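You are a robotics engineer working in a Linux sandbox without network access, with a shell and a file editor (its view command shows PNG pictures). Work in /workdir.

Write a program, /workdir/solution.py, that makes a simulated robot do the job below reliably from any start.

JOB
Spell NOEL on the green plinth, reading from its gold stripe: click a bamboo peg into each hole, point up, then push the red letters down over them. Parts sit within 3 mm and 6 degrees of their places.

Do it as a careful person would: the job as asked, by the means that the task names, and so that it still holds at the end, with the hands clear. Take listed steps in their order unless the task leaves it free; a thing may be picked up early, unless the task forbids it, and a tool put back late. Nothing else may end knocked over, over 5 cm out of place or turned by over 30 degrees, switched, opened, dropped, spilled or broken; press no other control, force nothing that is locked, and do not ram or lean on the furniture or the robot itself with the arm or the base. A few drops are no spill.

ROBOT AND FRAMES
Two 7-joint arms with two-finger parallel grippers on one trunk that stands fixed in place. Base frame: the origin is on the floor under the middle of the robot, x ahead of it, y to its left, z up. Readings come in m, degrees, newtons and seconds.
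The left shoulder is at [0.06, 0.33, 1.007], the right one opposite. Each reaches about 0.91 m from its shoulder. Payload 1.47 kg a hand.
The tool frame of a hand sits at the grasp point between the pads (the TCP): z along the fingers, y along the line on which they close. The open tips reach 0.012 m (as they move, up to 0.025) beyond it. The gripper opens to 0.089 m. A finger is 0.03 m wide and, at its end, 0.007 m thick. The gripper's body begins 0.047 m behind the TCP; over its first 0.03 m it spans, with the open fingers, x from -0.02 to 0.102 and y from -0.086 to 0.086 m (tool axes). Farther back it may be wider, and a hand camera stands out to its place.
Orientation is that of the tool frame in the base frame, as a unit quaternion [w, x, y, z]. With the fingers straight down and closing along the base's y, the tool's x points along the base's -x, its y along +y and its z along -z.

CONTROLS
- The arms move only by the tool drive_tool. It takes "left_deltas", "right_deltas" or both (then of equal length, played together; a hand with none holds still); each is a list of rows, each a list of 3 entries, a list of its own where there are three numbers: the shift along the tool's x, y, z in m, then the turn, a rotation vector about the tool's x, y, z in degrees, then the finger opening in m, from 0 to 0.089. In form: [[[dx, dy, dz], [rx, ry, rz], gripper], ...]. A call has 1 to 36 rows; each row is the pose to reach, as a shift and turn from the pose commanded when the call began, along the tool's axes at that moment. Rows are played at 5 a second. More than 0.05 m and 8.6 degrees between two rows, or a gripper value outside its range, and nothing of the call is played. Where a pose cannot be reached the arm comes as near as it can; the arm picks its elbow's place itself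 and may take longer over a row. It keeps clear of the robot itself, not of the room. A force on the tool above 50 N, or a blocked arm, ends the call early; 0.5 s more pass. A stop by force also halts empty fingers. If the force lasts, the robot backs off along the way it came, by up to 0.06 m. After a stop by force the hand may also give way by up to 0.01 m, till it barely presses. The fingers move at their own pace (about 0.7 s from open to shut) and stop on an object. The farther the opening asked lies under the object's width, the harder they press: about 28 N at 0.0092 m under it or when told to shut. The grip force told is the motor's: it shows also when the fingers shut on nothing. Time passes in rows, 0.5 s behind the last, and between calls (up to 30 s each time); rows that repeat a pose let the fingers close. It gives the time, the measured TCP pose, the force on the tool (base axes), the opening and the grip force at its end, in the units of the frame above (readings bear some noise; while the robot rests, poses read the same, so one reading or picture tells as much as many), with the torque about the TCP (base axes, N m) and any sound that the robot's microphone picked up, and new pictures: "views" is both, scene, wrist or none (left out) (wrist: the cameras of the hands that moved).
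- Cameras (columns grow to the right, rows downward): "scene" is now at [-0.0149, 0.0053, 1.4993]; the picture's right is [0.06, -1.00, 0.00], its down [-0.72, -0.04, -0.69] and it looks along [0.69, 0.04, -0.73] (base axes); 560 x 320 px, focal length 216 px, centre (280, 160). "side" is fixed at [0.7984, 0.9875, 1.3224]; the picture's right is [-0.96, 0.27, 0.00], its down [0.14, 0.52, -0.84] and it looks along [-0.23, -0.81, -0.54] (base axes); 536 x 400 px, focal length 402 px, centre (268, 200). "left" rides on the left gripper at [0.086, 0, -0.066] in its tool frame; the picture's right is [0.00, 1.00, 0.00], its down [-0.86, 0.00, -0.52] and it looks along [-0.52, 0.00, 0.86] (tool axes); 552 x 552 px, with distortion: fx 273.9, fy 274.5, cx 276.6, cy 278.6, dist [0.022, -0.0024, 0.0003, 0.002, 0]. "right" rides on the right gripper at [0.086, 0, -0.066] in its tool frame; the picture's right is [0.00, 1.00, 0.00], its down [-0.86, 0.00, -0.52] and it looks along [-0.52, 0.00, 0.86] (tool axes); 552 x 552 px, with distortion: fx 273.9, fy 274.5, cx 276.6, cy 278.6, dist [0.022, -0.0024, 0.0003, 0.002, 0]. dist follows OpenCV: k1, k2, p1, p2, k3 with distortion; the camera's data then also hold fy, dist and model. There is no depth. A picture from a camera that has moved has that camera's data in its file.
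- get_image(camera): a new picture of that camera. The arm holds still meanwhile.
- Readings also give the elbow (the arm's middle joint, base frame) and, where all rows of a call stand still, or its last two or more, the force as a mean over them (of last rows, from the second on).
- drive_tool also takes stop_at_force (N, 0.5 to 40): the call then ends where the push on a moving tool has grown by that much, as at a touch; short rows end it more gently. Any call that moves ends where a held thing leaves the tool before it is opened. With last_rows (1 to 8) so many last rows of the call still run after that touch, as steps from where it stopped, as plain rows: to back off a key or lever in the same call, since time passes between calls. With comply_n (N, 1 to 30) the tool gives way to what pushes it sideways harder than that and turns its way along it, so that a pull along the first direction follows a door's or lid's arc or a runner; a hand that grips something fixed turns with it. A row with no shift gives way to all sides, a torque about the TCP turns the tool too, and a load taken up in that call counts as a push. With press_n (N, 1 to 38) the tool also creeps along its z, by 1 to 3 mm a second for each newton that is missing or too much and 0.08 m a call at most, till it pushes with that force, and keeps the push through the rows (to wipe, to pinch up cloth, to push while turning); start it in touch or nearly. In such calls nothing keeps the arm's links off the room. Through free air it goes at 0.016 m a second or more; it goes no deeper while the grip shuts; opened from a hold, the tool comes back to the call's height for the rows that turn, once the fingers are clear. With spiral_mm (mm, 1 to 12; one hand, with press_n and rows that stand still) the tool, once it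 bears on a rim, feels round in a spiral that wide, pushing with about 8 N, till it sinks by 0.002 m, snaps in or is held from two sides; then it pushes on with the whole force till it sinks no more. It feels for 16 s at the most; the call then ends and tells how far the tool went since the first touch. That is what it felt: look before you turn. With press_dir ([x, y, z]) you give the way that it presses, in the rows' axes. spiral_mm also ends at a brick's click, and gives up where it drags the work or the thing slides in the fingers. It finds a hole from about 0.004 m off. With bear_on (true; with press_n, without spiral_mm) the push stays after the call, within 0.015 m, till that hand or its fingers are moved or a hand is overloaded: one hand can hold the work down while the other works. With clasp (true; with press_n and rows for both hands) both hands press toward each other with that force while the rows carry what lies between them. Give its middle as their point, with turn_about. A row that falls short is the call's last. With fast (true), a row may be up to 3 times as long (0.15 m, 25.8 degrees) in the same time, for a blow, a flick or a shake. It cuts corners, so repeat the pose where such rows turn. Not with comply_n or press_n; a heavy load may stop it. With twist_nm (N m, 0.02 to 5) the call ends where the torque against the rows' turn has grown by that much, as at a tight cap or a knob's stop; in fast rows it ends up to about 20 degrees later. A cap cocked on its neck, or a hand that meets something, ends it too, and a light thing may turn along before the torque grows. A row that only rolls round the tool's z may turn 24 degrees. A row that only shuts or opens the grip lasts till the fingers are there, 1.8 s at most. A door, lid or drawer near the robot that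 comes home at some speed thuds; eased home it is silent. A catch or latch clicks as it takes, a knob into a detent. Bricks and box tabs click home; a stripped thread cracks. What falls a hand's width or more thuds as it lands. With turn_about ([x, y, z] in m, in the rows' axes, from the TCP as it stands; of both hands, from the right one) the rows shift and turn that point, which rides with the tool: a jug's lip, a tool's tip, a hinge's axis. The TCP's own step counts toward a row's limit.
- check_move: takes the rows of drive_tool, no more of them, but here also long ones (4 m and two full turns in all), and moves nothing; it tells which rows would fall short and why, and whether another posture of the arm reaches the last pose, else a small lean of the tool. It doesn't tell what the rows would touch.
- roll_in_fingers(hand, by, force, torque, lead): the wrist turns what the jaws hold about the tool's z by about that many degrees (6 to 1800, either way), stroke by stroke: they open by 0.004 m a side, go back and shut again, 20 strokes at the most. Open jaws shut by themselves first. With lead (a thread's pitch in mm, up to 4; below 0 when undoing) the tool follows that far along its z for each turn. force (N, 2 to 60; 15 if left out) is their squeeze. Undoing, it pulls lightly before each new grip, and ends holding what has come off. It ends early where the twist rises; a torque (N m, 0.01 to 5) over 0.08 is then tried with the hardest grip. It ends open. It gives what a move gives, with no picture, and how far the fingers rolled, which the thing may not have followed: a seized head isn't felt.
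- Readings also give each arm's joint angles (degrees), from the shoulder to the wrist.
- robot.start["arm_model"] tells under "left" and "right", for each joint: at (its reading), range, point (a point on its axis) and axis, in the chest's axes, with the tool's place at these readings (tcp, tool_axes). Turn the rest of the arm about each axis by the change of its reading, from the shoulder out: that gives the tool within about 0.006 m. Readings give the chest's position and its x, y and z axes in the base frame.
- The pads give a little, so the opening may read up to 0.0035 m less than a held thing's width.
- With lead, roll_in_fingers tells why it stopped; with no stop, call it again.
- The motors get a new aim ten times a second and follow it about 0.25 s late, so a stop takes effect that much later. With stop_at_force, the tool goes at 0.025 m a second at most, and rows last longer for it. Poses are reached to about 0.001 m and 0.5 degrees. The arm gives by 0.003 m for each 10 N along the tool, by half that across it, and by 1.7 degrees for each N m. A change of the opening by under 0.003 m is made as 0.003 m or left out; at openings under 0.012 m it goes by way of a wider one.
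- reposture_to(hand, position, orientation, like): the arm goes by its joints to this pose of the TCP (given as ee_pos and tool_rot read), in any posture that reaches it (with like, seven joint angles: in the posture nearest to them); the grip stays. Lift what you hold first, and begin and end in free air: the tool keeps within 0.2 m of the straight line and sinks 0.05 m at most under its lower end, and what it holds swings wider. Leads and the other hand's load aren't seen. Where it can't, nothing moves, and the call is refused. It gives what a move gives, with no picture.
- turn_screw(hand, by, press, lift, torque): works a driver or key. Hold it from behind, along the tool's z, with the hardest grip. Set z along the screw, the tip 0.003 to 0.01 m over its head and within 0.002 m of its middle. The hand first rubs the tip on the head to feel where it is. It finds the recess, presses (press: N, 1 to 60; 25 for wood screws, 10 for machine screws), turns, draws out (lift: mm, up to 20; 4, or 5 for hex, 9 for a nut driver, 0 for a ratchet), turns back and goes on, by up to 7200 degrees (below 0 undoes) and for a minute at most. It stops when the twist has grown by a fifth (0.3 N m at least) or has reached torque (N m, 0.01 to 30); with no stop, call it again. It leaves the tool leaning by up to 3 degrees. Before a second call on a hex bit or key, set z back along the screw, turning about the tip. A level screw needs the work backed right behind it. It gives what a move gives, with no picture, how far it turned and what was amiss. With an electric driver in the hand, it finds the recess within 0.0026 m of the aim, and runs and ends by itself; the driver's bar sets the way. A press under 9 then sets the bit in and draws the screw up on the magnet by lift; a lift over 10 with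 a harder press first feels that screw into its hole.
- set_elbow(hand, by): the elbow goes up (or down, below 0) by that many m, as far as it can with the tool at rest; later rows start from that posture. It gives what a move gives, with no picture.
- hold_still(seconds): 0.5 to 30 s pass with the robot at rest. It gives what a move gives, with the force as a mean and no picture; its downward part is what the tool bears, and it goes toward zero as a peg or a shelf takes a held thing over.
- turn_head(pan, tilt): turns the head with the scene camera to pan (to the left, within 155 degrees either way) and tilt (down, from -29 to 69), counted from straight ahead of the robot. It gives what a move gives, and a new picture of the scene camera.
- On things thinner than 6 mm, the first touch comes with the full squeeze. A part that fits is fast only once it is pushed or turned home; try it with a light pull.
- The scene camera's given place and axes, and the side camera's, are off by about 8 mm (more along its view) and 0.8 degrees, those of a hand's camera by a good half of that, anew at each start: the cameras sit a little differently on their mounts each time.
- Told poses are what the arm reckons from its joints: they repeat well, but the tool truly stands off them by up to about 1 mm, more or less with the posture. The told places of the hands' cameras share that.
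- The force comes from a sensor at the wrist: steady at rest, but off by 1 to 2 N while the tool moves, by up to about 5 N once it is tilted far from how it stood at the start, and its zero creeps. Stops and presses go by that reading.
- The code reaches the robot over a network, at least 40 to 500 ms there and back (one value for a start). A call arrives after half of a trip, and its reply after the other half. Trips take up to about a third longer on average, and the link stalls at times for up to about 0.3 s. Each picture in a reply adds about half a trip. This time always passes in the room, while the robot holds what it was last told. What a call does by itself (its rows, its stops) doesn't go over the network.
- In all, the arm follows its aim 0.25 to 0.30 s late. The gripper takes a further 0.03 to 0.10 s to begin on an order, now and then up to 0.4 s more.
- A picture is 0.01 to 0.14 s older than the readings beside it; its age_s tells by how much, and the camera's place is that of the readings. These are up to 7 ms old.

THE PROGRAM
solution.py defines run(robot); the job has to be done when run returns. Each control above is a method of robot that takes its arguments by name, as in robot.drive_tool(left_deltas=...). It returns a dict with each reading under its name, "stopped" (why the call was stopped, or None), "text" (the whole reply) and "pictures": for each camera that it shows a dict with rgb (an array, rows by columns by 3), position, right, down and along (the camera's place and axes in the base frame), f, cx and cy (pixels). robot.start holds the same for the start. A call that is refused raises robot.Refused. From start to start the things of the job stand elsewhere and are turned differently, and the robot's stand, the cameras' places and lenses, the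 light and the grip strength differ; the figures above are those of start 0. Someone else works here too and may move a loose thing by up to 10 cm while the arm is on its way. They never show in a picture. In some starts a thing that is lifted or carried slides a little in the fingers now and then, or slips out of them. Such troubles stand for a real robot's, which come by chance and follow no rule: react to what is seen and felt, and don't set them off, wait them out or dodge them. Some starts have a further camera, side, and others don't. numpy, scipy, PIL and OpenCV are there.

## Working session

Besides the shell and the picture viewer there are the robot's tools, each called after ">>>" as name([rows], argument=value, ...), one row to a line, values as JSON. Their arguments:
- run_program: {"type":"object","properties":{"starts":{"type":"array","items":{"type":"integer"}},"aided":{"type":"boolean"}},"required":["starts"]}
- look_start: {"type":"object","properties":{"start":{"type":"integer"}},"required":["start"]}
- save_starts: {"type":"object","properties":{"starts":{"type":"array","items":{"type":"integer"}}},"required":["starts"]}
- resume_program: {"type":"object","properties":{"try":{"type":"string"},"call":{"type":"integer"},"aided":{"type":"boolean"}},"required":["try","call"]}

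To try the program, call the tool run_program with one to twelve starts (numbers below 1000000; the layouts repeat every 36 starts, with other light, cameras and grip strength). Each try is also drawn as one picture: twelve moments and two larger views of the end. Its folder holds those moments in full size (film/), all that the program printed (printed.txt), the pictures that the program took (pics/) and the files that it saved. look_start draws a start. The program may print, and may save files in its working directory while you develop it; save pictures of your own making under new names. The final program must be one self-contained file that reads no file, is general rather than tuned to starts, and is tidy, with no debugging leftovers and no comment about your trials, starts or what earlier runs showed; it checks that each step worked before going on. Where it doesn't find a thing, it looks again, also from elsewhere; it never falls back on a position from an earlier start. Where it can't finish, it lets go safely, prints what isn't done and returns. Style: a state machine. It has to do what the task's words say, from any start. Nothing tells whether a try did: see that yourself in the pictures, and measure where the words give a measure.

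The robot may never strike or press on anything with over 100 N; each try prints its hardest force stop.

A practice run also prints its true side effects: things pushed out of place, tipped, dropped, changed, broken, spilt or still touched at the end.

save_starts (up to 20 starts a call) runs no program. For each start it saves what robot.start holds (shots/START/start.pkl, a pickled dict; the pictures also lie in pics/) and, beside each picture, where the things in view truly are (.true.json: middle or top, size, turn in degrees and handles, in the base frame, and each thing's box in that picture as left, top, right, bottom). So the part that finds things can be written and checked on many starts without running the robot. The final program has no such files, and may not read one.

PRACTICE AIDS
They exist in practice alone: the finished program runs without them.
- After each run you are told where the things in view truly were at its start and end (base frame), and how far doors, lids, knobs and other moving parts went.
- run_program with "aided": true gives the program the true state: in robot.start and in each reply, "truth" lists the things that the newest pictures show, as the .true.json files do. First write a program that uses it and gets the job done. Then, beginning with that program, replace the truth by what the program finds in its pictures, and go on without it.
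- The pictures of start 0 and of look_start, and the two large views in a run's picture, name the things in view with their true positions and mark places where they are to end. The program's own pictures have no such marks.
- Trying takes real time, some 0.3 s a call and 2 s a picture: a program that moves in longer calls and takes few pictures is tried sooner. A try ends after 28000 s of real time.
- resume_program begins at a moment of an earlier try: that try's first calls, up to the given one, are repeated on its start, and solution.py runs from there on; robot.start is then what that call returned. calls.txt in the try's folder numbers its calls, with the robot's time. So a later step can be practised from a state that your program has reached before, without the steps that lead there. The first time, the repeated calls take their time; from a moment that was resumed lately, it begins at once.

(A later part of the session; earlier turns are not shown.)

```bash
cd /workdir && cat runs/017_start14/log.txt | sed 's/np.float64//g' | cut -c1-170; sed -n '1,3p;5p;6p;11,12p;17,18p;24,$p' runs/017_start1/log.txt | sed 's/np.float64//g' | cut -c1-170
```

```text
fetched 15 0.008 25.1 ([-149.0, 1.0, 32.0], 0, [[0.0, 0.0]])
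(0, 0) [0.3, 0.4, 0.2] ([-0.3, -0.3, -1.2], [0.5, -1.0, 2.2]) ([-0.3, -0.6, -1.4], [-2.1, -0.3, 7.8])
(1, 0) [-0.2, 0.5, -0.6] ([0.3, 0.3, -0.7], [-1.0, -0.2, 2.9]) ([0.4, 0.3, -0.7], [-3.0, 1.1, 7.9])
(1.5, 0) [-0.8, 0.4, -0.1] ([0.2, 0.6, -0.8], [0.5, 0.2, 2.3]) ([0.2, 0.5, -0.8], [-2.3, 1.1, 8.0])
(2, 0) [0.1, 0.4, -0.2] ([0.5, 0.2, -0.6], [-0.7, -0.2, 3.1]) ([0.4, 0.2, -0.6], [-1.7, 0.6, 6.9])
(2.5, 0) [0.3, 0.1, -0.3] ([0.3, 0.1, -0.9], [-0.4, -0.2, 2.6]) ([0.3, 0.1, -0.9], [-2.7, 0.9, 8.1])
(3, 0) [-0.3, 0.0, -0.0] ([-0.0, 0.2, -0.9], [-0.5, -0.1, 2.6]) ([0.1, 0.2, -0.9], [-3.0, 1.0, 7.6])
(4, 0) [0.2, -0.1, -0.0] ([-0.0, 0.1, -0.8], [-0.6, 0.0, 2.9]) ([0.1, 0.0, -0.9], [-2.5, 1.0, 7.6])
(-1, 0) [0.2, 0.5, -0.1] ([0.3, 0.1, -1.7], [-0.5, -1.2, 1.5]) ([0.4, 0.1, -4.6], [0.2, -1.2, 0.9])
(-1.5, 0) [0.6, 0.3, -0.3] ([-0.3, 0.3, -1.6], [-0.5, -0.4, 0.9]) ([0.2, 0.0, -4.5], [0.8, -1.0, 0.7])
(-2, 0) [0.6, 0.1, -0.5] ([-0.3, 0.1, -1.7], [0.1, -0.7, 1.4]) ([-0.2, 0.1, -4.4], [0.5, -0.4, 1.2])
(-2.5, 0) [0.4, 0.3, 0.1] ([-0.1, 0.2, -1.8], [0.5, -0.1, 0.8]) ([-0.0, 0.2, -4.8], [0.3, -0.3, 1.4])
(-3, 0) [0.4, 0.1, -0.1] ([0.1, 0.2, -1.9], [1.0, -0.6, 1.4]) ([0.5, 0.0, -4.9], [0.7, -0.6, 0.9])
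(0, 1) [-0.1, 0.3, -0.1] ([0.4, 0.2, -1.4], [0.0, -0.5, 2.1]) ([0.4, 0.2, -1.4], [-2.5, 0.2, 7.8])
(0, 1.5) [0.3, -0.2, -0.4] ([0.7, 0.3, -1.4], [-0.2, -1.3, 1.9]) ([0.6, 0.4, -1.4], [-0.9, -0.4, 7.0])
(0, 2) [-0.6, -0.3, -0.3] ([0.4, 0.1, -1.4], [-0.2, -0.4, 2.7]) ([0.5, 0.0, -1.4], [-2.5, 0.7, 8.0])
(0, 2.5) [0.3, -0.4, -0.5] ([0.3, 0.1, -1.2], [-0.4, -1.4, 2.4]) ([0.4, 0.4, -1.2], [-2.3, -0.3, 7.9])
(0, 3) [0.5, -0.4, -0.3] ([0.4, -0.2, -1.4], [0.4, -0.5, 1.6]) ([0.2, -0.2, -1.5], [-2.2, 1.0, 7.7])
(0, -1) [-0.4, 0.2, -0.3] ([-0.1, 0.3, -1.7], [-0.3, -0.4, 1.1]) ([-0.0, 0.2, -1.7], [-2.3, 0.7, 5.5])
(0, -1.5) [-0.2, 0.8, -0.4] ([0.5, 0.0, -1.5], [0.0, -0.3, 1.8]) ([0.6, 0.0, -1.6], [-2.7, 0.7, 7.5])
(0, -2) [-0.0, 0.7, -0.5] ([0.1, -0.1, -1.4], [-0.6, -0.2, 2.3]) ([0.2, -0.1, -1.4], [-2.4, 0.6, 7.9])
(0, -2.5) [0.3, 0.4, -0.4] ([0.4, 0.3, -1.4], [-0.2, 0.3, 2.2]) ([0.4, 0.2, -1.5], [-1.3, 1.1, 7.0])
(0, -3) [0.1, 0.5, -0.5] ([0.3, 0.6, -1.6], [-0.3, -0.1, 2.1]) ([0.4, 0.6, -1.6], [-2.7, 0.6, 8.0])
([-146.0, 0.0, 23.0], 2, [[-1.0, 0.0]])
spiral (2.5, 0) [1.0, 1.0, -15.5] 13.5  it sank and bears again, or i ([-149.0, 1.0, 7.0], 3, [[-1.0, 0.0]])
  press 4 -4.6 1.8 None [-3.9, 2.7, 14.8] ([-149.0, 2.0, 7.0], 3, [[-1.0, 1.0]])
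fetched 15 0.008 24.9 ([-99.0, 0.0, 30.0], 1, [[-1.0, 1.0]])
spiral (0, 3) [-0.7, -0.6, -14.9] 10.7  it sank and bears again, or i ([-98.0, -1.0, 5.0], 1, [[0.0, -1.0]])
  press 6 -6.1 2.2 None [-3.7, 2.1, 15.3] ([-98.0, 0.0, 5.0], 2, [[0.0, 0.0]])
fetched 15 0.008 24.5 ([-42.0, 0.0, 31.0], 1, [[0.0, 0.0]])
spiral (-3, 0) [-7.8, -2.7, -3.7] 17.8  ([-39.0, -7.0, 19.0], 3, [[1.0, -1.0]])
  press 8 -3.2 2.6 None [1.0, 2.4, 18.4] ([-39.0, -3.0, 19.0], 15, [[1.0, -1.0]])
fetched 30 0.008 24.8 ([20.0, 0.0, 30.0], 0, [[1.0, -1.0]])
spiral (3, 0) [-1.5, 0.7, -13.4] 10.1  it sank and bears again, or i ([20.0, -1.0, 7.0], 2, [[-1.0, -1.0]])
  press 4 -3.1 1.7 None [-4.5, 2.9, 15.8] ([20.0, 0.0, 6.0], 3, [[-1.0, -1.0]])
fetched 30 0.008 24.8 ([52.0, 0.0, 31.0], 1, [[-1.0, -1.0]])
spiral (-3, 1) [1.3, -2.7, -7.6] 13.9  it sank and bears again, or i ([54.0, 1.0, 14.0], 6, [[1.0, -1.0]])
  press 6 -12.1 2.1 None [-2.2, 2.9, 15.8] ([54.0, 0.0, 5.0], 2, [[1.0, -1.0]])
fetched 30 0.008 24.5 ([100.0, 0.0, 31.0], 1, [[1.0, -1.0]])
spiral (0, -3) [-1.8, -1.8, -11.7] 5.9  it sank and bears again, or i ([102.0, -2.0, 7.0], 3, [[1.0, -1.0]])
  press 8 -13.1 2.7 snap [-1.1, 1.9, 10.7] ([102.0, -1.0, 0.0], 1, [[1.0, -1.0]])
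fetched 42 0.008 24.6 ([141.0, 0.0, 31.0], 1, [[1.0, -1.0]])
spiral (2, 2) [3.9, -1.9, -6.7] 15.0  it sank and bears again, or i ([143.0, 3.0, 15.0], 15, [[0.0, -1.0]])
  press 4 -2.6 1.7 None [-2.7, 2.1, 16.8] ([143.0, 3.0, 14.0], 13, [[0.0, -1.0]])
fetched 15 0.0079 21.7 ([-148.0, 0.0, 31.0], 0, [[0.0, 0.0]])
(0, 0) [-0.1, 0.3, -0.2] ([0.2, -0.2, -2.1], [-0.5, -0.2, -0.5]) ([0.3, -0.3, -4.5], [-0.6, -0.6, 1.4])
(1, 0) [0.3, -0.3, -0.0] ([0.4, -0.7, -0.1], [-1.4, 0.1, 2.7]) ([0.8, -0.8, -0.1], [-3.4, 0.4, 6.6])
(2, 0) [0.1, -0.2, 0.1] ([0.4, -0.2, -0.1], [-1.3, 0.3, 2.9]) ([0.8, -0.3, -0.2], [-2.5, 0.6, 5.6])
(2.5, 0) [-0.1, 0.1, -0.1] ([-0.0, 0.0, -0.4], [-1.1, 0.3, 2.5]) ([0.1, -0.1, -0.4], [-2.9, 0.6, 6.1])
(-2, 0) [-0.0, -0.3, -0.1] ([0.5, -0.2, -1.1], [-0.2, 0.0, 0.8]) ([0.8, -0.2, -1.2], [-2.4, 0.4, 5.5])
(-2.5, 0) [0.1, -0.3, -0.0] ([0.6, -0.3, -1.0], [-0.7, 0.2, 1.7]) ([0.8, -0.3, -1.0], [-2.7, 0.4, 5.9])
(0, 2.5) [0.3, 0.3, -0.2] ([0.7, 0.1, -0.8], [-0.5, 0.0, 1.9]) ([0.8, 0.0, -0.8], [-2.9, 0.7, 5.9])
(0, 3) [0.1, -0.7, -0.0] ([0.7, 0.7, -1.0], [-1.7, 0.3, 2.5]) ([0.8, 0.5, -1.0], [-3.4, 1.3, 6.3])
([-145.0, 0.0, 24.0], 7, [[0.0, 0.0]])
spiral (2.5, 0) [1.6, -0.4, -7.2] 3.7  it sank and bears again, or i ([-148.0, 1.0, 14.0], 6, [[0.0, 0.0]])
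  press 4 -11.2 1.4 None [-3.6, 1.0, 10.6] ([-148.0, 0.0, 7.0], 3, [[0.0, 0.0]])
fetched 15 0.0079 21.7 ([-98.0, 0.0, 32.0], 1, [[0.0, 0.0]])
spiral (0, 3) [-1.2, 0.1, -14.0] 8.6  it sank and bears again, or i ([-98.0, -1.0, 7.0], 2, [[0.0, 0.0]])
  press 6 -9.7 1.8 None [-3.7, 1.6, 14.1] ([-98.0, 0.0, 5.0], 2, [[0.0, 0.0]])
fetched 15 0.0079 22.2 ([-41.0, 0.0, 31.0], 0, [[0.0, 0.0]])
spiral (-3, 0) [-7.6, -1.4, -5.9] 17.5  ([-39.0, -8.0, 19.0], 2, [[1.0, -1.0]])
  press 8 -11.3 2.2 None [-1.7, 1.2, 12.7] ([-39.0, -7.0, 19.0], 4, [[1.0, 0.0]])
fetched 30 0.0079 21.7 ([21.0, 1.0, 31.0], 0, [[1.0, 0.0]])
spiral (3, 0) [1.3, 2.0, -16.0] 15.6  it sank and bears again, or i ([20.0, 1.0, 6.0], 2, [[-1.0, 1.0]])
  press 4 -3.8 1.4 None [-5.7, 3.1, 14.4] ([20.0, 1.0, 6.0], 2, [[-1.0, 1.0]])
fetched 30 0.0079 21.8 ([53.0, 1.0, 31.0], 1, [[-1.0, 1.0]])
spiral (-3, 1) [-7.6, -1.7, -6.3] 17.5  ([55.0, -6.0, 19.0], 3, [[1.0, -1.0]])
  press 6 -3.1 1.8 None [0.2, 2.2, 16.6] ([55.0, -2.0, 19.0], 14, [[1.0, -1.0]])
fetched 30 0.0079 22.1 ([101.0, 1.0, 30.0], 1, [[1.0, -1.0]])
spiral (0, -3) [-0.3, 1.1, -13.8] 8.5  it sank and bears again, or i ([100.0, 0.0, 6.0], 1, [[-1.0, 0.0]])
  press 8 -9.8 2.2 None [-5.3, 4.4, 16.1] ([100.0, 1.0, 5.0], 2, [[-1.0, 0.0]])
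fetched 42 0.0079 21.4 ([142.0, 0.0, 31.0], 1, [[-1.0, 0.0]])
spiral (2, 2) [-4.2, 1.6, -8.2] 13.5  it sank and bears again, or i ([141.0, -4.0, 15.0], 12, [[-1.0, -1.0]])
  press 4 -9.8 1.4 None [-3.9, 2.2, 10.7] ([142.0, 0.0, 6.0], 2, [[-1.0, -1.0]])
```

```bash
cd /workdir && wc -l src/*.py && cat src/j_job.py
```

```text
   171 src/a_geometry.py
   203 src/b_arm.py
   142 src/c_view.py
   106 src/d_plinth.py
   129 src/e_solids.py
   245 src/f_things.py
   138 src/g_room.py
   260 src/h_plans.py
   248 src/i_scene.py
   558 src/j_job.py
  2200 total
# ---------------------------------------------------------------------------- the job

State = enum.Enum('State', """FIND_PLINTH SURVEY CHOOSE FIND_LETTERS CHECK_ENDS FIND_PEGS APPROACH GRIP CARRY
                              CHECK_GRIP PRESS_PEG PUSH_LETTER SET_DOWN LET_GO INSPECT_PEGS INSPECT_SIGN
                              RECOVER PUT_AWAY FINISH DONE""")


class Job:
    """The state machine: each state is the method of its name, and gives the next state."""

    MOST_TROUBLES, MOST_MOVES, MOST_SEARCHES = 25, 45, 12

    def __init__(self, robot):
        self.robot, self.readings = robot, dict(robot.start)
        self.arms = [Arm(robot, self.readings, side) for side in ('left', 'right')]
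        self.scene = Scene(self.arms)
        self.eyes = Eyes(robot, self.readings, self.scene)
        self.thing = self.move = None           # what is being moved, and how
        self.holding = self.pegs_inspected = False
        self.unsure_ends = set()                # letters that may be the other way up
        self.tries = collections.Counter()

    def run(self):
        state = State.FIND_PLINTH
        while state is not State.DONE:
            try:
                state = getattr(self, state.name.lower())()
            except (Trouble, self.robot.Refused) as trouble:
                print(f'{state.name}: {trouble}')
                state = State.RECOVER if self.may_try('trouble', self.MOST_TROUBLES) else State.FINISH

    def may_try(self, what, limit):
        self.tries[what] += 1
        return self.tries[what] <= limit

    # ------------------------------------------------------------------------ looking

    def find_plinth(self):
        """Find the plinth roughly: in the first pictures, else with the hands aside and the head turned."""
        if not self.may_try(State.FIND_PLINTH, 5):
            return State.FINISH
        pictures = self.robot.start['pictures']
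        if self.tries[State.FIND_PLINTH] > 1:
            for arm in self.arms:
                self.eyes.park(arm)
            pan = (0, 25, -25, 0)[self.tries[State.FIND_PLINTH] - 2]
            self.readings.update(self.robot.turn_head(pan=pan, tilt=45))
            views = [View(self.readings['pictures']['scene'], self.arms), *map(self.eyes.picture, self.arms)]
        else:
            views = [View(pictures['scene'], self.arms), *(View(pictures[a.side], self.arms, a) for a in self.arms)]
        plinth = spot_plinth(views)
        if plinth is None:
            return State.FIND_PLINTH
        self.scene.set_plinth(plinth)
        return State.SURVEY

    def survey(self):
        """Look all over the table with both hands; the holes give the plinth's pose and the cameras' mounts."""
        scene, eyes, sightings = self.scene, self.eyes, []
        eyes.views = []
        for arm in self.arms:
            for aside, *aim in ((0, -45, 45, 0.32, 0), (0, 0, 70, 0.24, -70), (0, 20, 70, 0.24, -170),
                                (0, 50, 45, 0.32, -170), (0.3, 40, 40, 0.32), (0.31, -40, 40, 0.32)):
                view = eyes.look(arm, apply(scene.plinth, [-arm.outward * aside, -0.04, 0]), *aim)
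                match = view and match_holes(view, scene.plinth)
                if match:
                    sightings.append((view, *match[:2]))
                    if len(sightings) == 1:
                        scene.set_plinth(match[2])
            if sum(view.carrier is arm for view, _, _ in sightings) < 2:
                print(f'The {arm.side} camera does not find the holes.')
                return State.FIND_PLINTH
        plinth, residual = calibrate(sightings, scene.plinth, self.arms)
        if residual > 0.4:
            print('The sightings of the holes do not agree.')
            return State.FIND_PLINTH
        for view in eyes.views:
            view.recalibrated()
        scene.set_plinth(plinth)
        scene.clutter = Relief(0.0).plus([find_clutter(eyes.views, plinth)])
        self.spot_standing_pegs(eyes.views)
        return State.CHOOSE

    def spot_standing_pegs(self, views):
        """Add the pegs that the views show in the rack or in the plinth's holes."""
        scene = self.scene
        for peg in [*(Peg(scene.plinth @ pose(slot + Z * RACK_SHOWING), RACK_SHOWING) for slot in RACK_HOLES),
                    *(Peg(scene.in_hole(hole, 0.014), PEG_LENGTH - 0.014, hole) for hole in scene.open_holes)]:
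            if len(scene.pegs) < len(HOLES) and all(apart(peg.frame, other.frame)[0] > 0.01 for other in scene.pegs):
                height = self.peg_height(peg, views)
                if height is not None:
                    scene.pegs.append(peg)
                    if peg.hole is not None:
                        peg.frame, peg.showing = raised(peg.frame, height), peg.showing + height

    def peg_height(self, peg, views):
        """By how much a standing peg is higher than thought; None if the views don't show it."""
        evidence = self.scene.evidence(views, peg)
        frame = evidence.refine(peg, peg.frame, stiffness((2 * MM, 2 * MM, 6 * MM), (0.5, 0.5, 0.5)))
        return frame[2, 3] - peg.frame[2, 3] if evidence.fits(peg, frame, 0.35) else None

    def look_around(self, target, distance, round_):
        """Three pictures of a place; each round takes them from other sides."""
        arm, self.eyes.views = self.eyes.nearer_arm(target), self.eyes.views[-3:]
        for heading, pitch in ((-60, 40), (0, 70), (60, 40)) if round_ % 2 else ((-100, 55), (0, 35), (100, 55)):
            self.eyes.look(arm, target, heading, pitch, distance)

    def sweep(self, round_):
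        """A place to search: the middle of the board first, then farther out on both sides."""
        return apply(self.scene.plinth, [(0, -0.3, 0.3, -0.5, 0.5)[round_ % 5], -0.05, BOARD])

    def find_letters(self):
        """Find the lost letters in the pictures at hand, or take more."""
        scene, middle = self.scene, self.scene.plinth[:3, 3]
        sure, doubtful = {}, {}
        if len(self.eyes.views) >= 3:
            sure, doubtful = find_letters(self.eyes.views, list(scene.lost), scene.things(Shape),
                                          middle + [-0.25, -0.65, TABLE], middle + [0.28, 0.65, 0.14], scene.top)
        for shape, frame in sure.items():
            scene.put(shape, frame)
            self.tries[shape, 'search'] = 0
            if len(shape.look_alikes) > 1 and not self.settle_ends(shape, self.eyes.views):
                if abs(frame[2, 2]) > 0.9:
                    scene.put(shape, max(frame @ shape.look_alikes, key=lambda turned: turned[2, 2]))
                else:
                    self.unsure_ends.add(shape)
        for shape, last_seen in list(scene.lost.items())[:1]:
            if not self.may_try((shape, 'search'), self.MOST_SEARCHES):
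                print(f'The {shape.name} cannot be found.')
                del scene.lost[shape]
                break
            round_ = self.tries[shape, 'search']
            if shape in doubtful and round_ % 3:
                self.look_around(doubtful[shape][:3, 3], 0.24, round_)
            else:
                self.look_around(last_seen if round_ == 1 and last_seen is not None else self.sweep(round_), 0.3, round_)
        return State.CHOOSE

    def settle_ends(self, shape, views):
        """Turn a letter's pose the way round in which its holes are at its foot; False if no end was seen."""
        ways = self.scene.letters[shape] @ shape.look_alikes[:2]
        lead, others = 0.0, self.scene.things(Shape, shape)
        for view, (sign, frame) in itertools.product(views, zip((1, -1), ways)):
            contrast = hole_contrast(view, shape, frame, others)
            lead += 0 if contrast is None else sign * (contrast - 0.3)
        if abs(lead) > 0.1:
            self.scene.put(shape, ways[int(lead < 0)])
        return abs(lead) > 0.1

    def check_ends(self):
        """Look at the ends of a letter that reads the same both ways up."""
        shape = self.unsure_ends.pop()
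        if shape not in self.scene.letters:
            return State.CHOOSE
        ways = self.scene.letters[shape] @ shape.look_alikes[:2]
        arm, views = self.eyes.nearer_arm(ways[0, :3, 3]), []
        ways = sorted(ways, key=lambda frame: -frame[:3, 2] @ unit(frame[:3, 3] - arm.model.shoulder))
        for (turn, distance), frame in itertools.product(((0, 0.17), (25, 0.14), (-25, 0.2)), ways):
            end = apply(frame, -Z * LETTER_SIZE[2] / 2)
            pitch = max(slant_of(frame[:3, 2]) - 90, 30)
            if self.eyes.go_to_view(arm, end, heading_of(frame[:3, 2]) + turn, pitch, distance):
                views.append(self.eyes.picture(arm))
                if not self.measure(shape, views[-1:], AT_REST) or self.settle_ends(shape, views):
                    break
        return State.CHOOSE

    def measure(self, thing, views, hold):
        """Bring a thing's pose up to date; if the views show that it has gone, it is lost."""
        evidence = self.scene.evidence(views, thing)
        frame = evidence.refine(thing, self.scene.frame_of(thing), hold)
        misfit = evidence.misfit(thing, frame)
        if misfit is not None and misfit > thing.tolerance:
            print(f'The {thing.name} is not where it was.')
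            self.scene.lose(thing)
            self.eyes.views = list(views)
            return False
        if misfit is not None:
            self.scene.put(thing, frame)
        return True

    def letters_stay(self, views):
        """Whether all letters that the views show are still about where they were."""
        for shape, frame in self.scene.things(Shape, self.thing):
            misfit = self.scene.evidence(views, shape).misfit(shape, frame)
            if misfit is not None and misfit > 0.4:
                print(f'The {shape.name} has been moved.')
                self.scene.lose(shape)
                self.eyes.views = list(views)
        return not self.scene.lost

    def find_pegs(self):
        """Find the lost pegs in the pictures at hand, or take more: near ones where something shows."""
        scene, views, leads = self.scene, self.eyes.views[-6:], []
        if len(views) >= 3:
            self.spot_standing_pegs(views)
            found, leads = find_pegs(views, scene.pegs, scene.plinth)
            scene.pegs += found[:len(HOLES) - len(scene.pegs)]
        if len(scene.pegs) == len(HOLES):
            self.tries[State.FIND_PEGS] = 0
        elif self.may_try(State.FIND_PEGS, self.MOST_SEARCHES):
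            round_ = self.tries[State.FIND_PEGS]
            lead = next((lead for lead in leads if self.may_try((self.tries['move'], *lead.round(2)), 2)), None)
            if lead is not None:
                self.look_around(lead, 0.15, round_)
            elif round_ == 1 and scene.peg_last_seen is not None:
                self.look_around(scene.peg_last_seen * [1, 1, 0] + Z * scene.top, 0.22, round_)
            else:
                self.look_around(self.sweep(round_), 0.26, round_)
        return State.CHOOSE

    def inspect_pegs(self):
        """See from two sides that each peg stands in its hole, and all the way down."""
        scene = self.scene
        views = [view for arm in self.arms
                 if (view := self.eyes.look(arm, apply(scene.plinth, [-0.07 * arm.outward, 0, 0.01]), -5, 30, 0.25))]
        covered = [hole for shape in scene.seated for hole in shape.holes]
        self.pegs_inspected = True
        for peg in [peg for peg in scene.pegs if peg.hole not in covered]:
            height = self.peg_height(peg, views)
            if height is not None and height > 2.5 * MM and self.may_try(('press', peg.hole), 3):
                print(f'The peg in hole {peg.hole + 1} stands proud.')
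                peg.frame, peg.showing, peg.home = raised(peg.frame, height), peg.showing + height, False
        self.letters_stay(views)
        return State.CHOOSE

    def is_seated(self, shape):
        step = min(inverse(np.array(self.scene.seats(shape))) @ self.scene.letters[shape],
                   key=lambda step: np.linalg.norm(turn_of(step)))
        return (np.abs(step[:3, 3]) < [0.006, 0.006, 0.0035]).all() and np.linalg.norm(turn_of(step)) < 6

    def inspect_sign(self):
        """See from two sides that each letter sits in its place."""
        scene, target = self.scene, apply(self.scene.plinth, Z * 0.05)
        views = [view for arm in self.arms if (view := self.eyes.look(arm, target, -10, 25, 0.3))]
        seated = set(scene.seated)
        for shape in seated:
            if self.measure(shape, views, ANYHOW) and not self.is_seated(shape):
                print(f'The {shape.name} does not sit right.')
                scene.seated.remove(shape)
        return State.FINISH if scene.seated == seated else State.CHOOSE

    # ------------------------------------------------------------------------ deciding

    def choose(self):
        """What is unknown comes first, then the pegs, then the letters."""
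        scene = self.scene
        self.thing = self.move = None
        if scene.lost:
            return State.FIND_LETTERS
        if self.unsure_ends:
            return State.CHECK_ENDS
        if len(scene.pegs) < len(HOLES) and self.tries[State.FIND_PEGS] <= self.MOST_SEARCHES:
            return State.FIND_PEGS
        if not all(peg.home for peg in scene.pegs):
            plans = itertools.chain(self.peg_plans(), self.clearing_plans())
        elif scene.open_holes:
            return State.FINISH
        elif not self.pegs_inspected:
            return State.INSPECT_PEGS
        elif scene.seated != set(scene.letters):
            plans = self.letter_plans()
        else:
            return State.INSPECT_SIGN
        self.thing, self.move = next((plan for plan in plans if plan[1]), (None, None))
        return State.APPROACH if self.move and self.may_try('move', self.MOST_MOVES) else State.FINISH

    def peg_plans(self):
        """Loose pegs go to the open holes in the same order along the plinth, or else to any of them."""
        scene = self.scene
        for peg in scene.pegs:
            if peg.hole is not None and not peg.home:
                yield peg, scene.plan_peg(peg, [peg.hole])[1]
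        loose = sorted((peg for peg in scene.pegs if peg.hole is None), key=lambda peg: scene.local(peg.frame[:3, 3])[0])
        for peg, hole in zip(loose, scene.open_holes):
            yield peg, scene.plan_peg(peg, [hole])[1]
        for peg in loose:
            yield peg, scene.plan_peg(peg, scene.open_holes)[1]

    def clearing_plans(self):
        """Letters that are in the way of the pegs go aside, the nearest first."""
        scene = self.scene
        wanted = [peg.frame[:3, 3] for peg in scene.pegs if not peg.home]
        wanted += [scene.in_hole(hole)[:3, 3] for hole in scene.open_holes]
        gaps = {shape: np.linalg.norm(frame[:3, 3] - wanted, axis=1).min()
                for shape, frame in scene.letters.items() if shape not in scene.seated}
        for shape in sorted(gaps, key=gaps.get):
            if gaps[shape] < 0.2 and self.may_try((shape, 'aside'), 3):
                yield shape, scene.plan_aside(shape)[1]

    def letter_plans(self):
        """The letter that is easiest to seat comes first."""
        scene = self.scene
        for shape in set(scene.letters) - scene.seated:
            if self.is_seated(shape):
                scene.seated.add(shape)
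        loose = [shape for shape in LETTERS if shape in scene.letters and shape not in scene.seated]
        for staging in (False, True):
            plans = [(*scene.plan_letter(shape, staging), shape) for shape in loose]
            for cost, move, shape in sorted(plans, key=lambda plan: plan[0]):
                if staging or cost < 2 * Planner.REGRASP:
                    yield shape, move

    def replan_in_hand(self, grasp):
        """Go on with the thing as it now sits in the fingers."""
        scene, thing, held = self.scene, self.thing, (self.move.arm, grasp)
        scene.put(thing, self.move.arm.commanded @ inverse(grasp.tool))
        if isinstance(thing, Peg):
            wanted = [hole for hole in scene.open_holes if hole == self.move.target.hole]
            move = scene.plan_peg(thing, wanted, held)[1] or scene.plan_peg(thing, scene.open_holes, held)[1]
        else:
            move = self.pegs_inspected and scene.plan_letter(thing, True, held)[1] or scene.plan_aside(thing, held)[1]
        if not move:
            print(f'There is no way on with the {thing.name} as it sits in the fingers.')
            return State.PUT_AWAY
        self.move = move
        self.eyes.post_observer(move)
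        return State.CARRY

    # ------------------------------------------------------------------------ moving things

    def blame(self, tool):
        self.scene.blamed.append((self.move.arm, tool))

    def approach(self):
        """Bring the open hand before the thing, and see that the thing is still there."""
        scene, move, arm, thing = self.scene, self.move, self.move.arm, self.thing
        self.eyes.post_observer(move)
        arm.open_to(move.grasp.opening)
        try:
            travel(arm, move.ready, scene.relief(), move.trail[0])
        except Trouble:
            self.blame(move.pick)
            raise
        views = [self.eyes.picture(arm)]
        if not self.letters_stay(views):
            return State.CHOOSE
        before = scene.frame_of(thing)
        if not self.measure(thing, views, FAST if isinstance(thing, Peg) and thing.showing < PEG_LENGTH else AT_REST):
            return State.CHOOSE
        distance, angle = apart(before, scene.frame_of(thing))
        if distance > 6 * MM or angle > 6:
            return State.CHOOSE
        move.source = replace(move.source, frame=scene.frame_of(thing) @ inverse(before) @ move.source.frame)
        if not arm.can_follow(move.path):
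            self.blame(move.drop)
            return State.CHOOSE
        return State.GRIP

    def grip(self):
        """Reach around the thing and shut the fingers."""
        move, arm = self.move, self.move.arm
        self.eyes.views = []
        try:
            arm.move(glide_through([arm.commanded, move.ready, move.pick], 0.01), stop_at_force=6)
            arm.open_to(0.0)
            if not self.has_hold():
                raise Trouble(f'the fingers shut to {arm.width / MM:.0f} mm')
        except Trouble:
            self.blame(move.pick)
            arm.open_to(move.grasp.opening)
            arm.move_to(backed(arm.commanded, move.grasp.run_up))
            self.scene.lose(self.thing)
            raise
        self.holding = True
        if isinstance(self.thing, Peg) and self.thing.hole is not None:
            return State.PRESS_PEG
        return State.CARRY

    def has_hold(self):
        grasp = self.move.grasp
        return 0.6 * grasp.width < self.move.arm.width < grasp.span + 2 * MM

    def carry(self):
        """Take the thing to where it is checked before it is put in its place."""
        move = self.move
        if isinstance(self.thing, Peg):
            self.thing.showing = PEG_LENGTH
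        move.arm.move([*glide_through(move.way_out, 0.01), *move.carry])
        return State.CHECK_GRIP

    def seems_firm(self, view):
        """Whether the hand's own camera shows both ends of a held peg where they should be."""
        arm, peg = self.move.arm, self.thing
        evidence, planned = self.scene.evidence([view], peg), arm.tool @ inverse(self.move.grasp.tool)
        frame = evidence.refine(peg, planned, stiffness((5 * MM, MM, 5 * MM), (0.7, 5, 0.7), arm.tool[:3, :3]))
        ends = apply(np.array([planned, frame]), [0 * Z, peg.foot])
        shifts = np.linalg.norm(np.diff(view.project(ends), axis=0)[0], axis=1) / view.scale_at(ends[0])
        return evidence.fits(peg, frame, 0.3) and shifts.max() < 2 * MM

    def measure_slip(self, views):
        """How the held thing has slid and turned between the pads, as a pose in the tool's frame."""
        arm, grasp, thing = self.move.arm, self.move.grasp, self.thing
        evidence, tool = self.scene.evidence(views, thing), arm.tool
        held = np.diag([1, min(arm.width / grasp.span, 1), 1, 1]) @ inverse(grasp.tool)
        hold = stiffness((0.02, MM, 0.02), (0.7, 25, 0.7), tool[:3, :3])
        frame = evidence.refine(thing, tool @ held, hold)
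        if not evidence.fits(thing, frame, thing.tolerance / 2):
            pivot = pose(Z * (finger_reach(arm.width) - 0.012))
            slips = [pivot @ pose(np.array([x, 0, z]) * thing.grain, rot(Y, angle)) @ inverse(pivot)
                     for angle in (0, -20, 20, -45, 45, -80, 80) for x, z in ((0, 0), (0, 12), (12, 0), (-12, 0))]
            frame = evidence.best(thing, [frame, *(tool @ slips @ held)], hold)
        if not evidence.fits(thing, frame, thing.tolerance):
            print(f'The {thing.name} in the hand is not seen well.')
            return np.eye(4)
        slip = inverse(tool) @ frame @ inverse(held)
        return pose(slip[:3, 3] * [1, 0, 1], rot(Y, turn_of(slip)[1]))

    def slipped_grasp(self, in_doubt=False):
        """The grasp as it is now, if it differs enough from the planned one to matter."""
        arm, grasp, thing = self.move.arm, self.move.grasp, self.thing
        if not self.has_hold():
            raise Trouble(f'the {thing.name} has left the fingers')
        views = [self.eyes.picture(arm)]
        if isinstance(thing, Shape):
            views.append(self.eyes.picture(self.eyes.other(arm)))
        elif in_doubt or not self.seems_firm(views[0]):
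            views.append(self.eyes.look_at_fingers(arm))
        self.eyes.views = []
        if len(views) == 1:
            return None
        tool = grasp.tool @ inverse(self.measure_slip(views))
        moved = np.linalg.norm(apply(inverse(tool), thing.foot) - apply(inverse(grasp.tool), thing.foot))
        if moved < thing.slack[0] and apart(tool, grasp.tool)[1] < thing.slack[1]:
            return None
        print(f'The {thing.name} has moved by {moved / MM:.0f} mm in the fingers.')
        return replace(grasp, tool=tool)

    def check_grip(self):
        """See how the thing sits in the fingers, and plan anew if it has slid."""
        move, grasp = self.move, self.slipped_grasp()
        if (grasp or not move.arm.is_at(move.way_in[0], 6 * MM)) and self.may_try((self.tries['move'], 'replan'), 5):
            return self.replan_in_hand(grasp or move.grasp)
        if move.target.hole is not None:
            return State.PRESS_PEG
        return State.PUSH_LETTER if move.target.home else State.SET_DOWN

    def press_peg(self):
        """Feel the peg into its hole, and press until it clicks."""
        move, arm, peg = self.move, self.move.arm, self.thing
        if peg.hole is None:
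            arm.move_to(raised(move.way_in[0], -0.01), step=0.005)
        reply = arm.drive([arm.commanded] * 16, press_n=20 if move.target.home else 9, spiral_mm=4,
                          press_dir=(-arm.commanded[2, :3]).tolist())
        peg.home = 'snap' in str(reply.get('heard'))
        miss = arm.tool[:3, 3] - move.drop[:3, 3]
        depth = PEG_LENGTH + self.scene.top - move.target.frame[2, 3] - miss[2]
        entered = 'sank' in str(reply['stopped']) and depth > 4 * MM and np.linalg.norm(miss[:2]) < 5 * MM
        if not (peg.home or entered or peg.hole is not None):
            print('The peg has not gone into its hole.')
            arm.move_to(raised(arm.commanded, depth + 0.012), step=0.005)
            if not self.may_try((self.tries['move'], 'press'), 2):
                return State.PUT_AWAY
            return self.replan_in_hand(self.slipped_grasp(in_doubt=True) or move.grasp)
        depth = HOLE_DEPTH if peg.home else min(depth, HOLE_DEPTH)
        if peg.hole is not None and not self.may_try(('press', peg.hole), 2):
            peg.home = True
        peg.hole, peg.showing = move.target.hole, PEG_LENGTH - depth
        peg.frame, self.pegs_inspected = self.scene.in_hole(peg.hole, depth), False
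        return State.LET_GO

    def push_letter(self):
        """Push the letter down over its pegs, until it meets the plinth; a mere jolt doesn't end the push."""
        move, arm, shape = self.move, self.move.arm, self.thing
        if len(move.way_in) > 2:
            arm.move(glide_through(move.way_in[:-1], 0.02))
        for _ in range(4):
            arm.drive(glide(arm.commanded, raised(move.drop, -3 * MM), step=0.004), touching=True, stop_at_force=12)
            short = arm.tool[2, 3] - move.drop[2, 3]
            if short < 4 * MM or arm.read('contact_force')[2] > 18:
                break
        if short > 0.011:
            print(f'The {shape.name} does not go down over its pegs.')
            self.blame(move.drop)
            arm.move(glide_through([arm.commanded, *move.way_in[-2::-1]], 0.01))
            if not self.may_try((shape, 'push'), 1):
                self.tries[shape, 'push'], self.pegs_inspected = 0, False
                self.unsure_ends.update([shape] * (len(shape.look_alikes) > 1))
            return self.replan_in_hand(self.slipped_grasp() or move.grasp)
        self.scene.put(shape, min(self.scene.seats(shape), key=lambda seat: apart(seat, move.target.frame)[1]))
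        return State.LET_GO

    def set_down(self):
        """Lower the thing until it rests on the board."""
        move = self.move
        move.arm.drive(glide(move.arm.commanded, raised(move.drop, -MM), step=0.004), touching=True, stop_at_force=4)
        self.scene.put(self.thing, move.target.frame)
        return State.LET_GO

    def let_go(self):
        """Open, draw back, and see how the thing has come to rest."""
        move, arm, thing = self.move, self.move.arm, self.thing
        arm.open_to(move.grasp.opening)
        self.holding = False
        arm.move_to(backed(arm.commanded, move.grasp.run_up), step=0.015)
        if isinstance(thing, Shape):
            views = [self.eyes.picture(each) for each in self.arms]
            if self.measure(thing, views, ANYHOW if move.target.home else AT_REST) and self.is_seated(thing):
                self.scene.seated.add(thing)
            self.letters_stay(views)
        elif thing.hole is None:
            self.measure(thing, [self.eyes.picture(arm)], AT_REST)
        return State.CHOOSE

    # ------------------------------------------------------------------------ when things go wrong

    def recover(self):
        """Go on with what is still in the hand; what has left it has to be found again."""
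        if not self.holding:
            return State.CHOOSE
        if self.has_hold() and self.may_try((self.tries['move'], 'recover'), 3):
            return self.replan_in_hand(self.slipped_grasp() or self.move.grasp)
        return State.PUT_AWAY

    def put_away(self):
        """Take what is in the hand to a free part of the board, and let go of it there."""
        scene, arm, grasp = self.scene, self.move.arm, self.move.grasp
        if self.has_hold() and self.may_try((self.tries['move'], 'put away'), 1):
            body = np.vstack([hand_points(round(arm.width, 3)), apply(inverse(grasp.tool), self.thing.sparse)])
            relief = scene.relief(self.thing)
            for spot in scene.free_spots(self.thing):
                goal = pose(spot - Z * (body @ arm.commanded[2, :3]).min() + Z * 0.02, arm.commanded[:3, :3])
                path = next(routes(arm, arm.commanded, goal, body, relief), None)
                if path is not None and len(arm.model.follow(arm.posture, [*path, raised(goal, -0.03)])):
                    arm.move(path)
                    break
        self.empty_hand()
        return State.CHOOSE

    def empty_hand(self):
        """Lower what is in the hand until it touches something, and let go there."""
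        if self.holding:
            arm, grasp = self.move.arm, self.move.grasp
            self.holding = False
            self.scene.put(self.thing, arm.tool @ inverse(grasp.tool))
            self.scene.lose(self.thing)
            self.eyes.views = []
            if self.has_hold():
                floor = raised(arm.commanded, self.scene.top + TABLE - arm.commanded[2, 3])
                arm.drive(glide(arm.commanded, floor, step=0.005), touching=True, stop_at_force=3)
                arm.open_to(grasp.opening)
                arm.move_to(backed(arm.commanded, grasp.run_up))

    def finish(self):
        """Take the hands clear, and tell what isn't done."""
        for step in (self.empty_hand, *(functools.partial(self.eyes.park, arm) for arm in self.arms)):
            try:
                step()
            except (Trouble, self.robot.Refused) as trouble:
                print(f'FINISH: {trouble}')
        filled = [peg.hole for peg in self.scene.pegs if peg.home]
        undone = [f'no peg is clicked into hole {hole + 1}' for hole in range(len(HOLES)) if hole not in filled]
        undone += [f'the {shape.name} is not on its pegs' for shape in LETTERS if shape not in self.scene.seated]
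        print('Not done: ' + '; '.join(undone) + '.' if undone else 'NOEL stands on its pegs.')
        return State.DONE


def run(robot):
    Job(robot).run()
```

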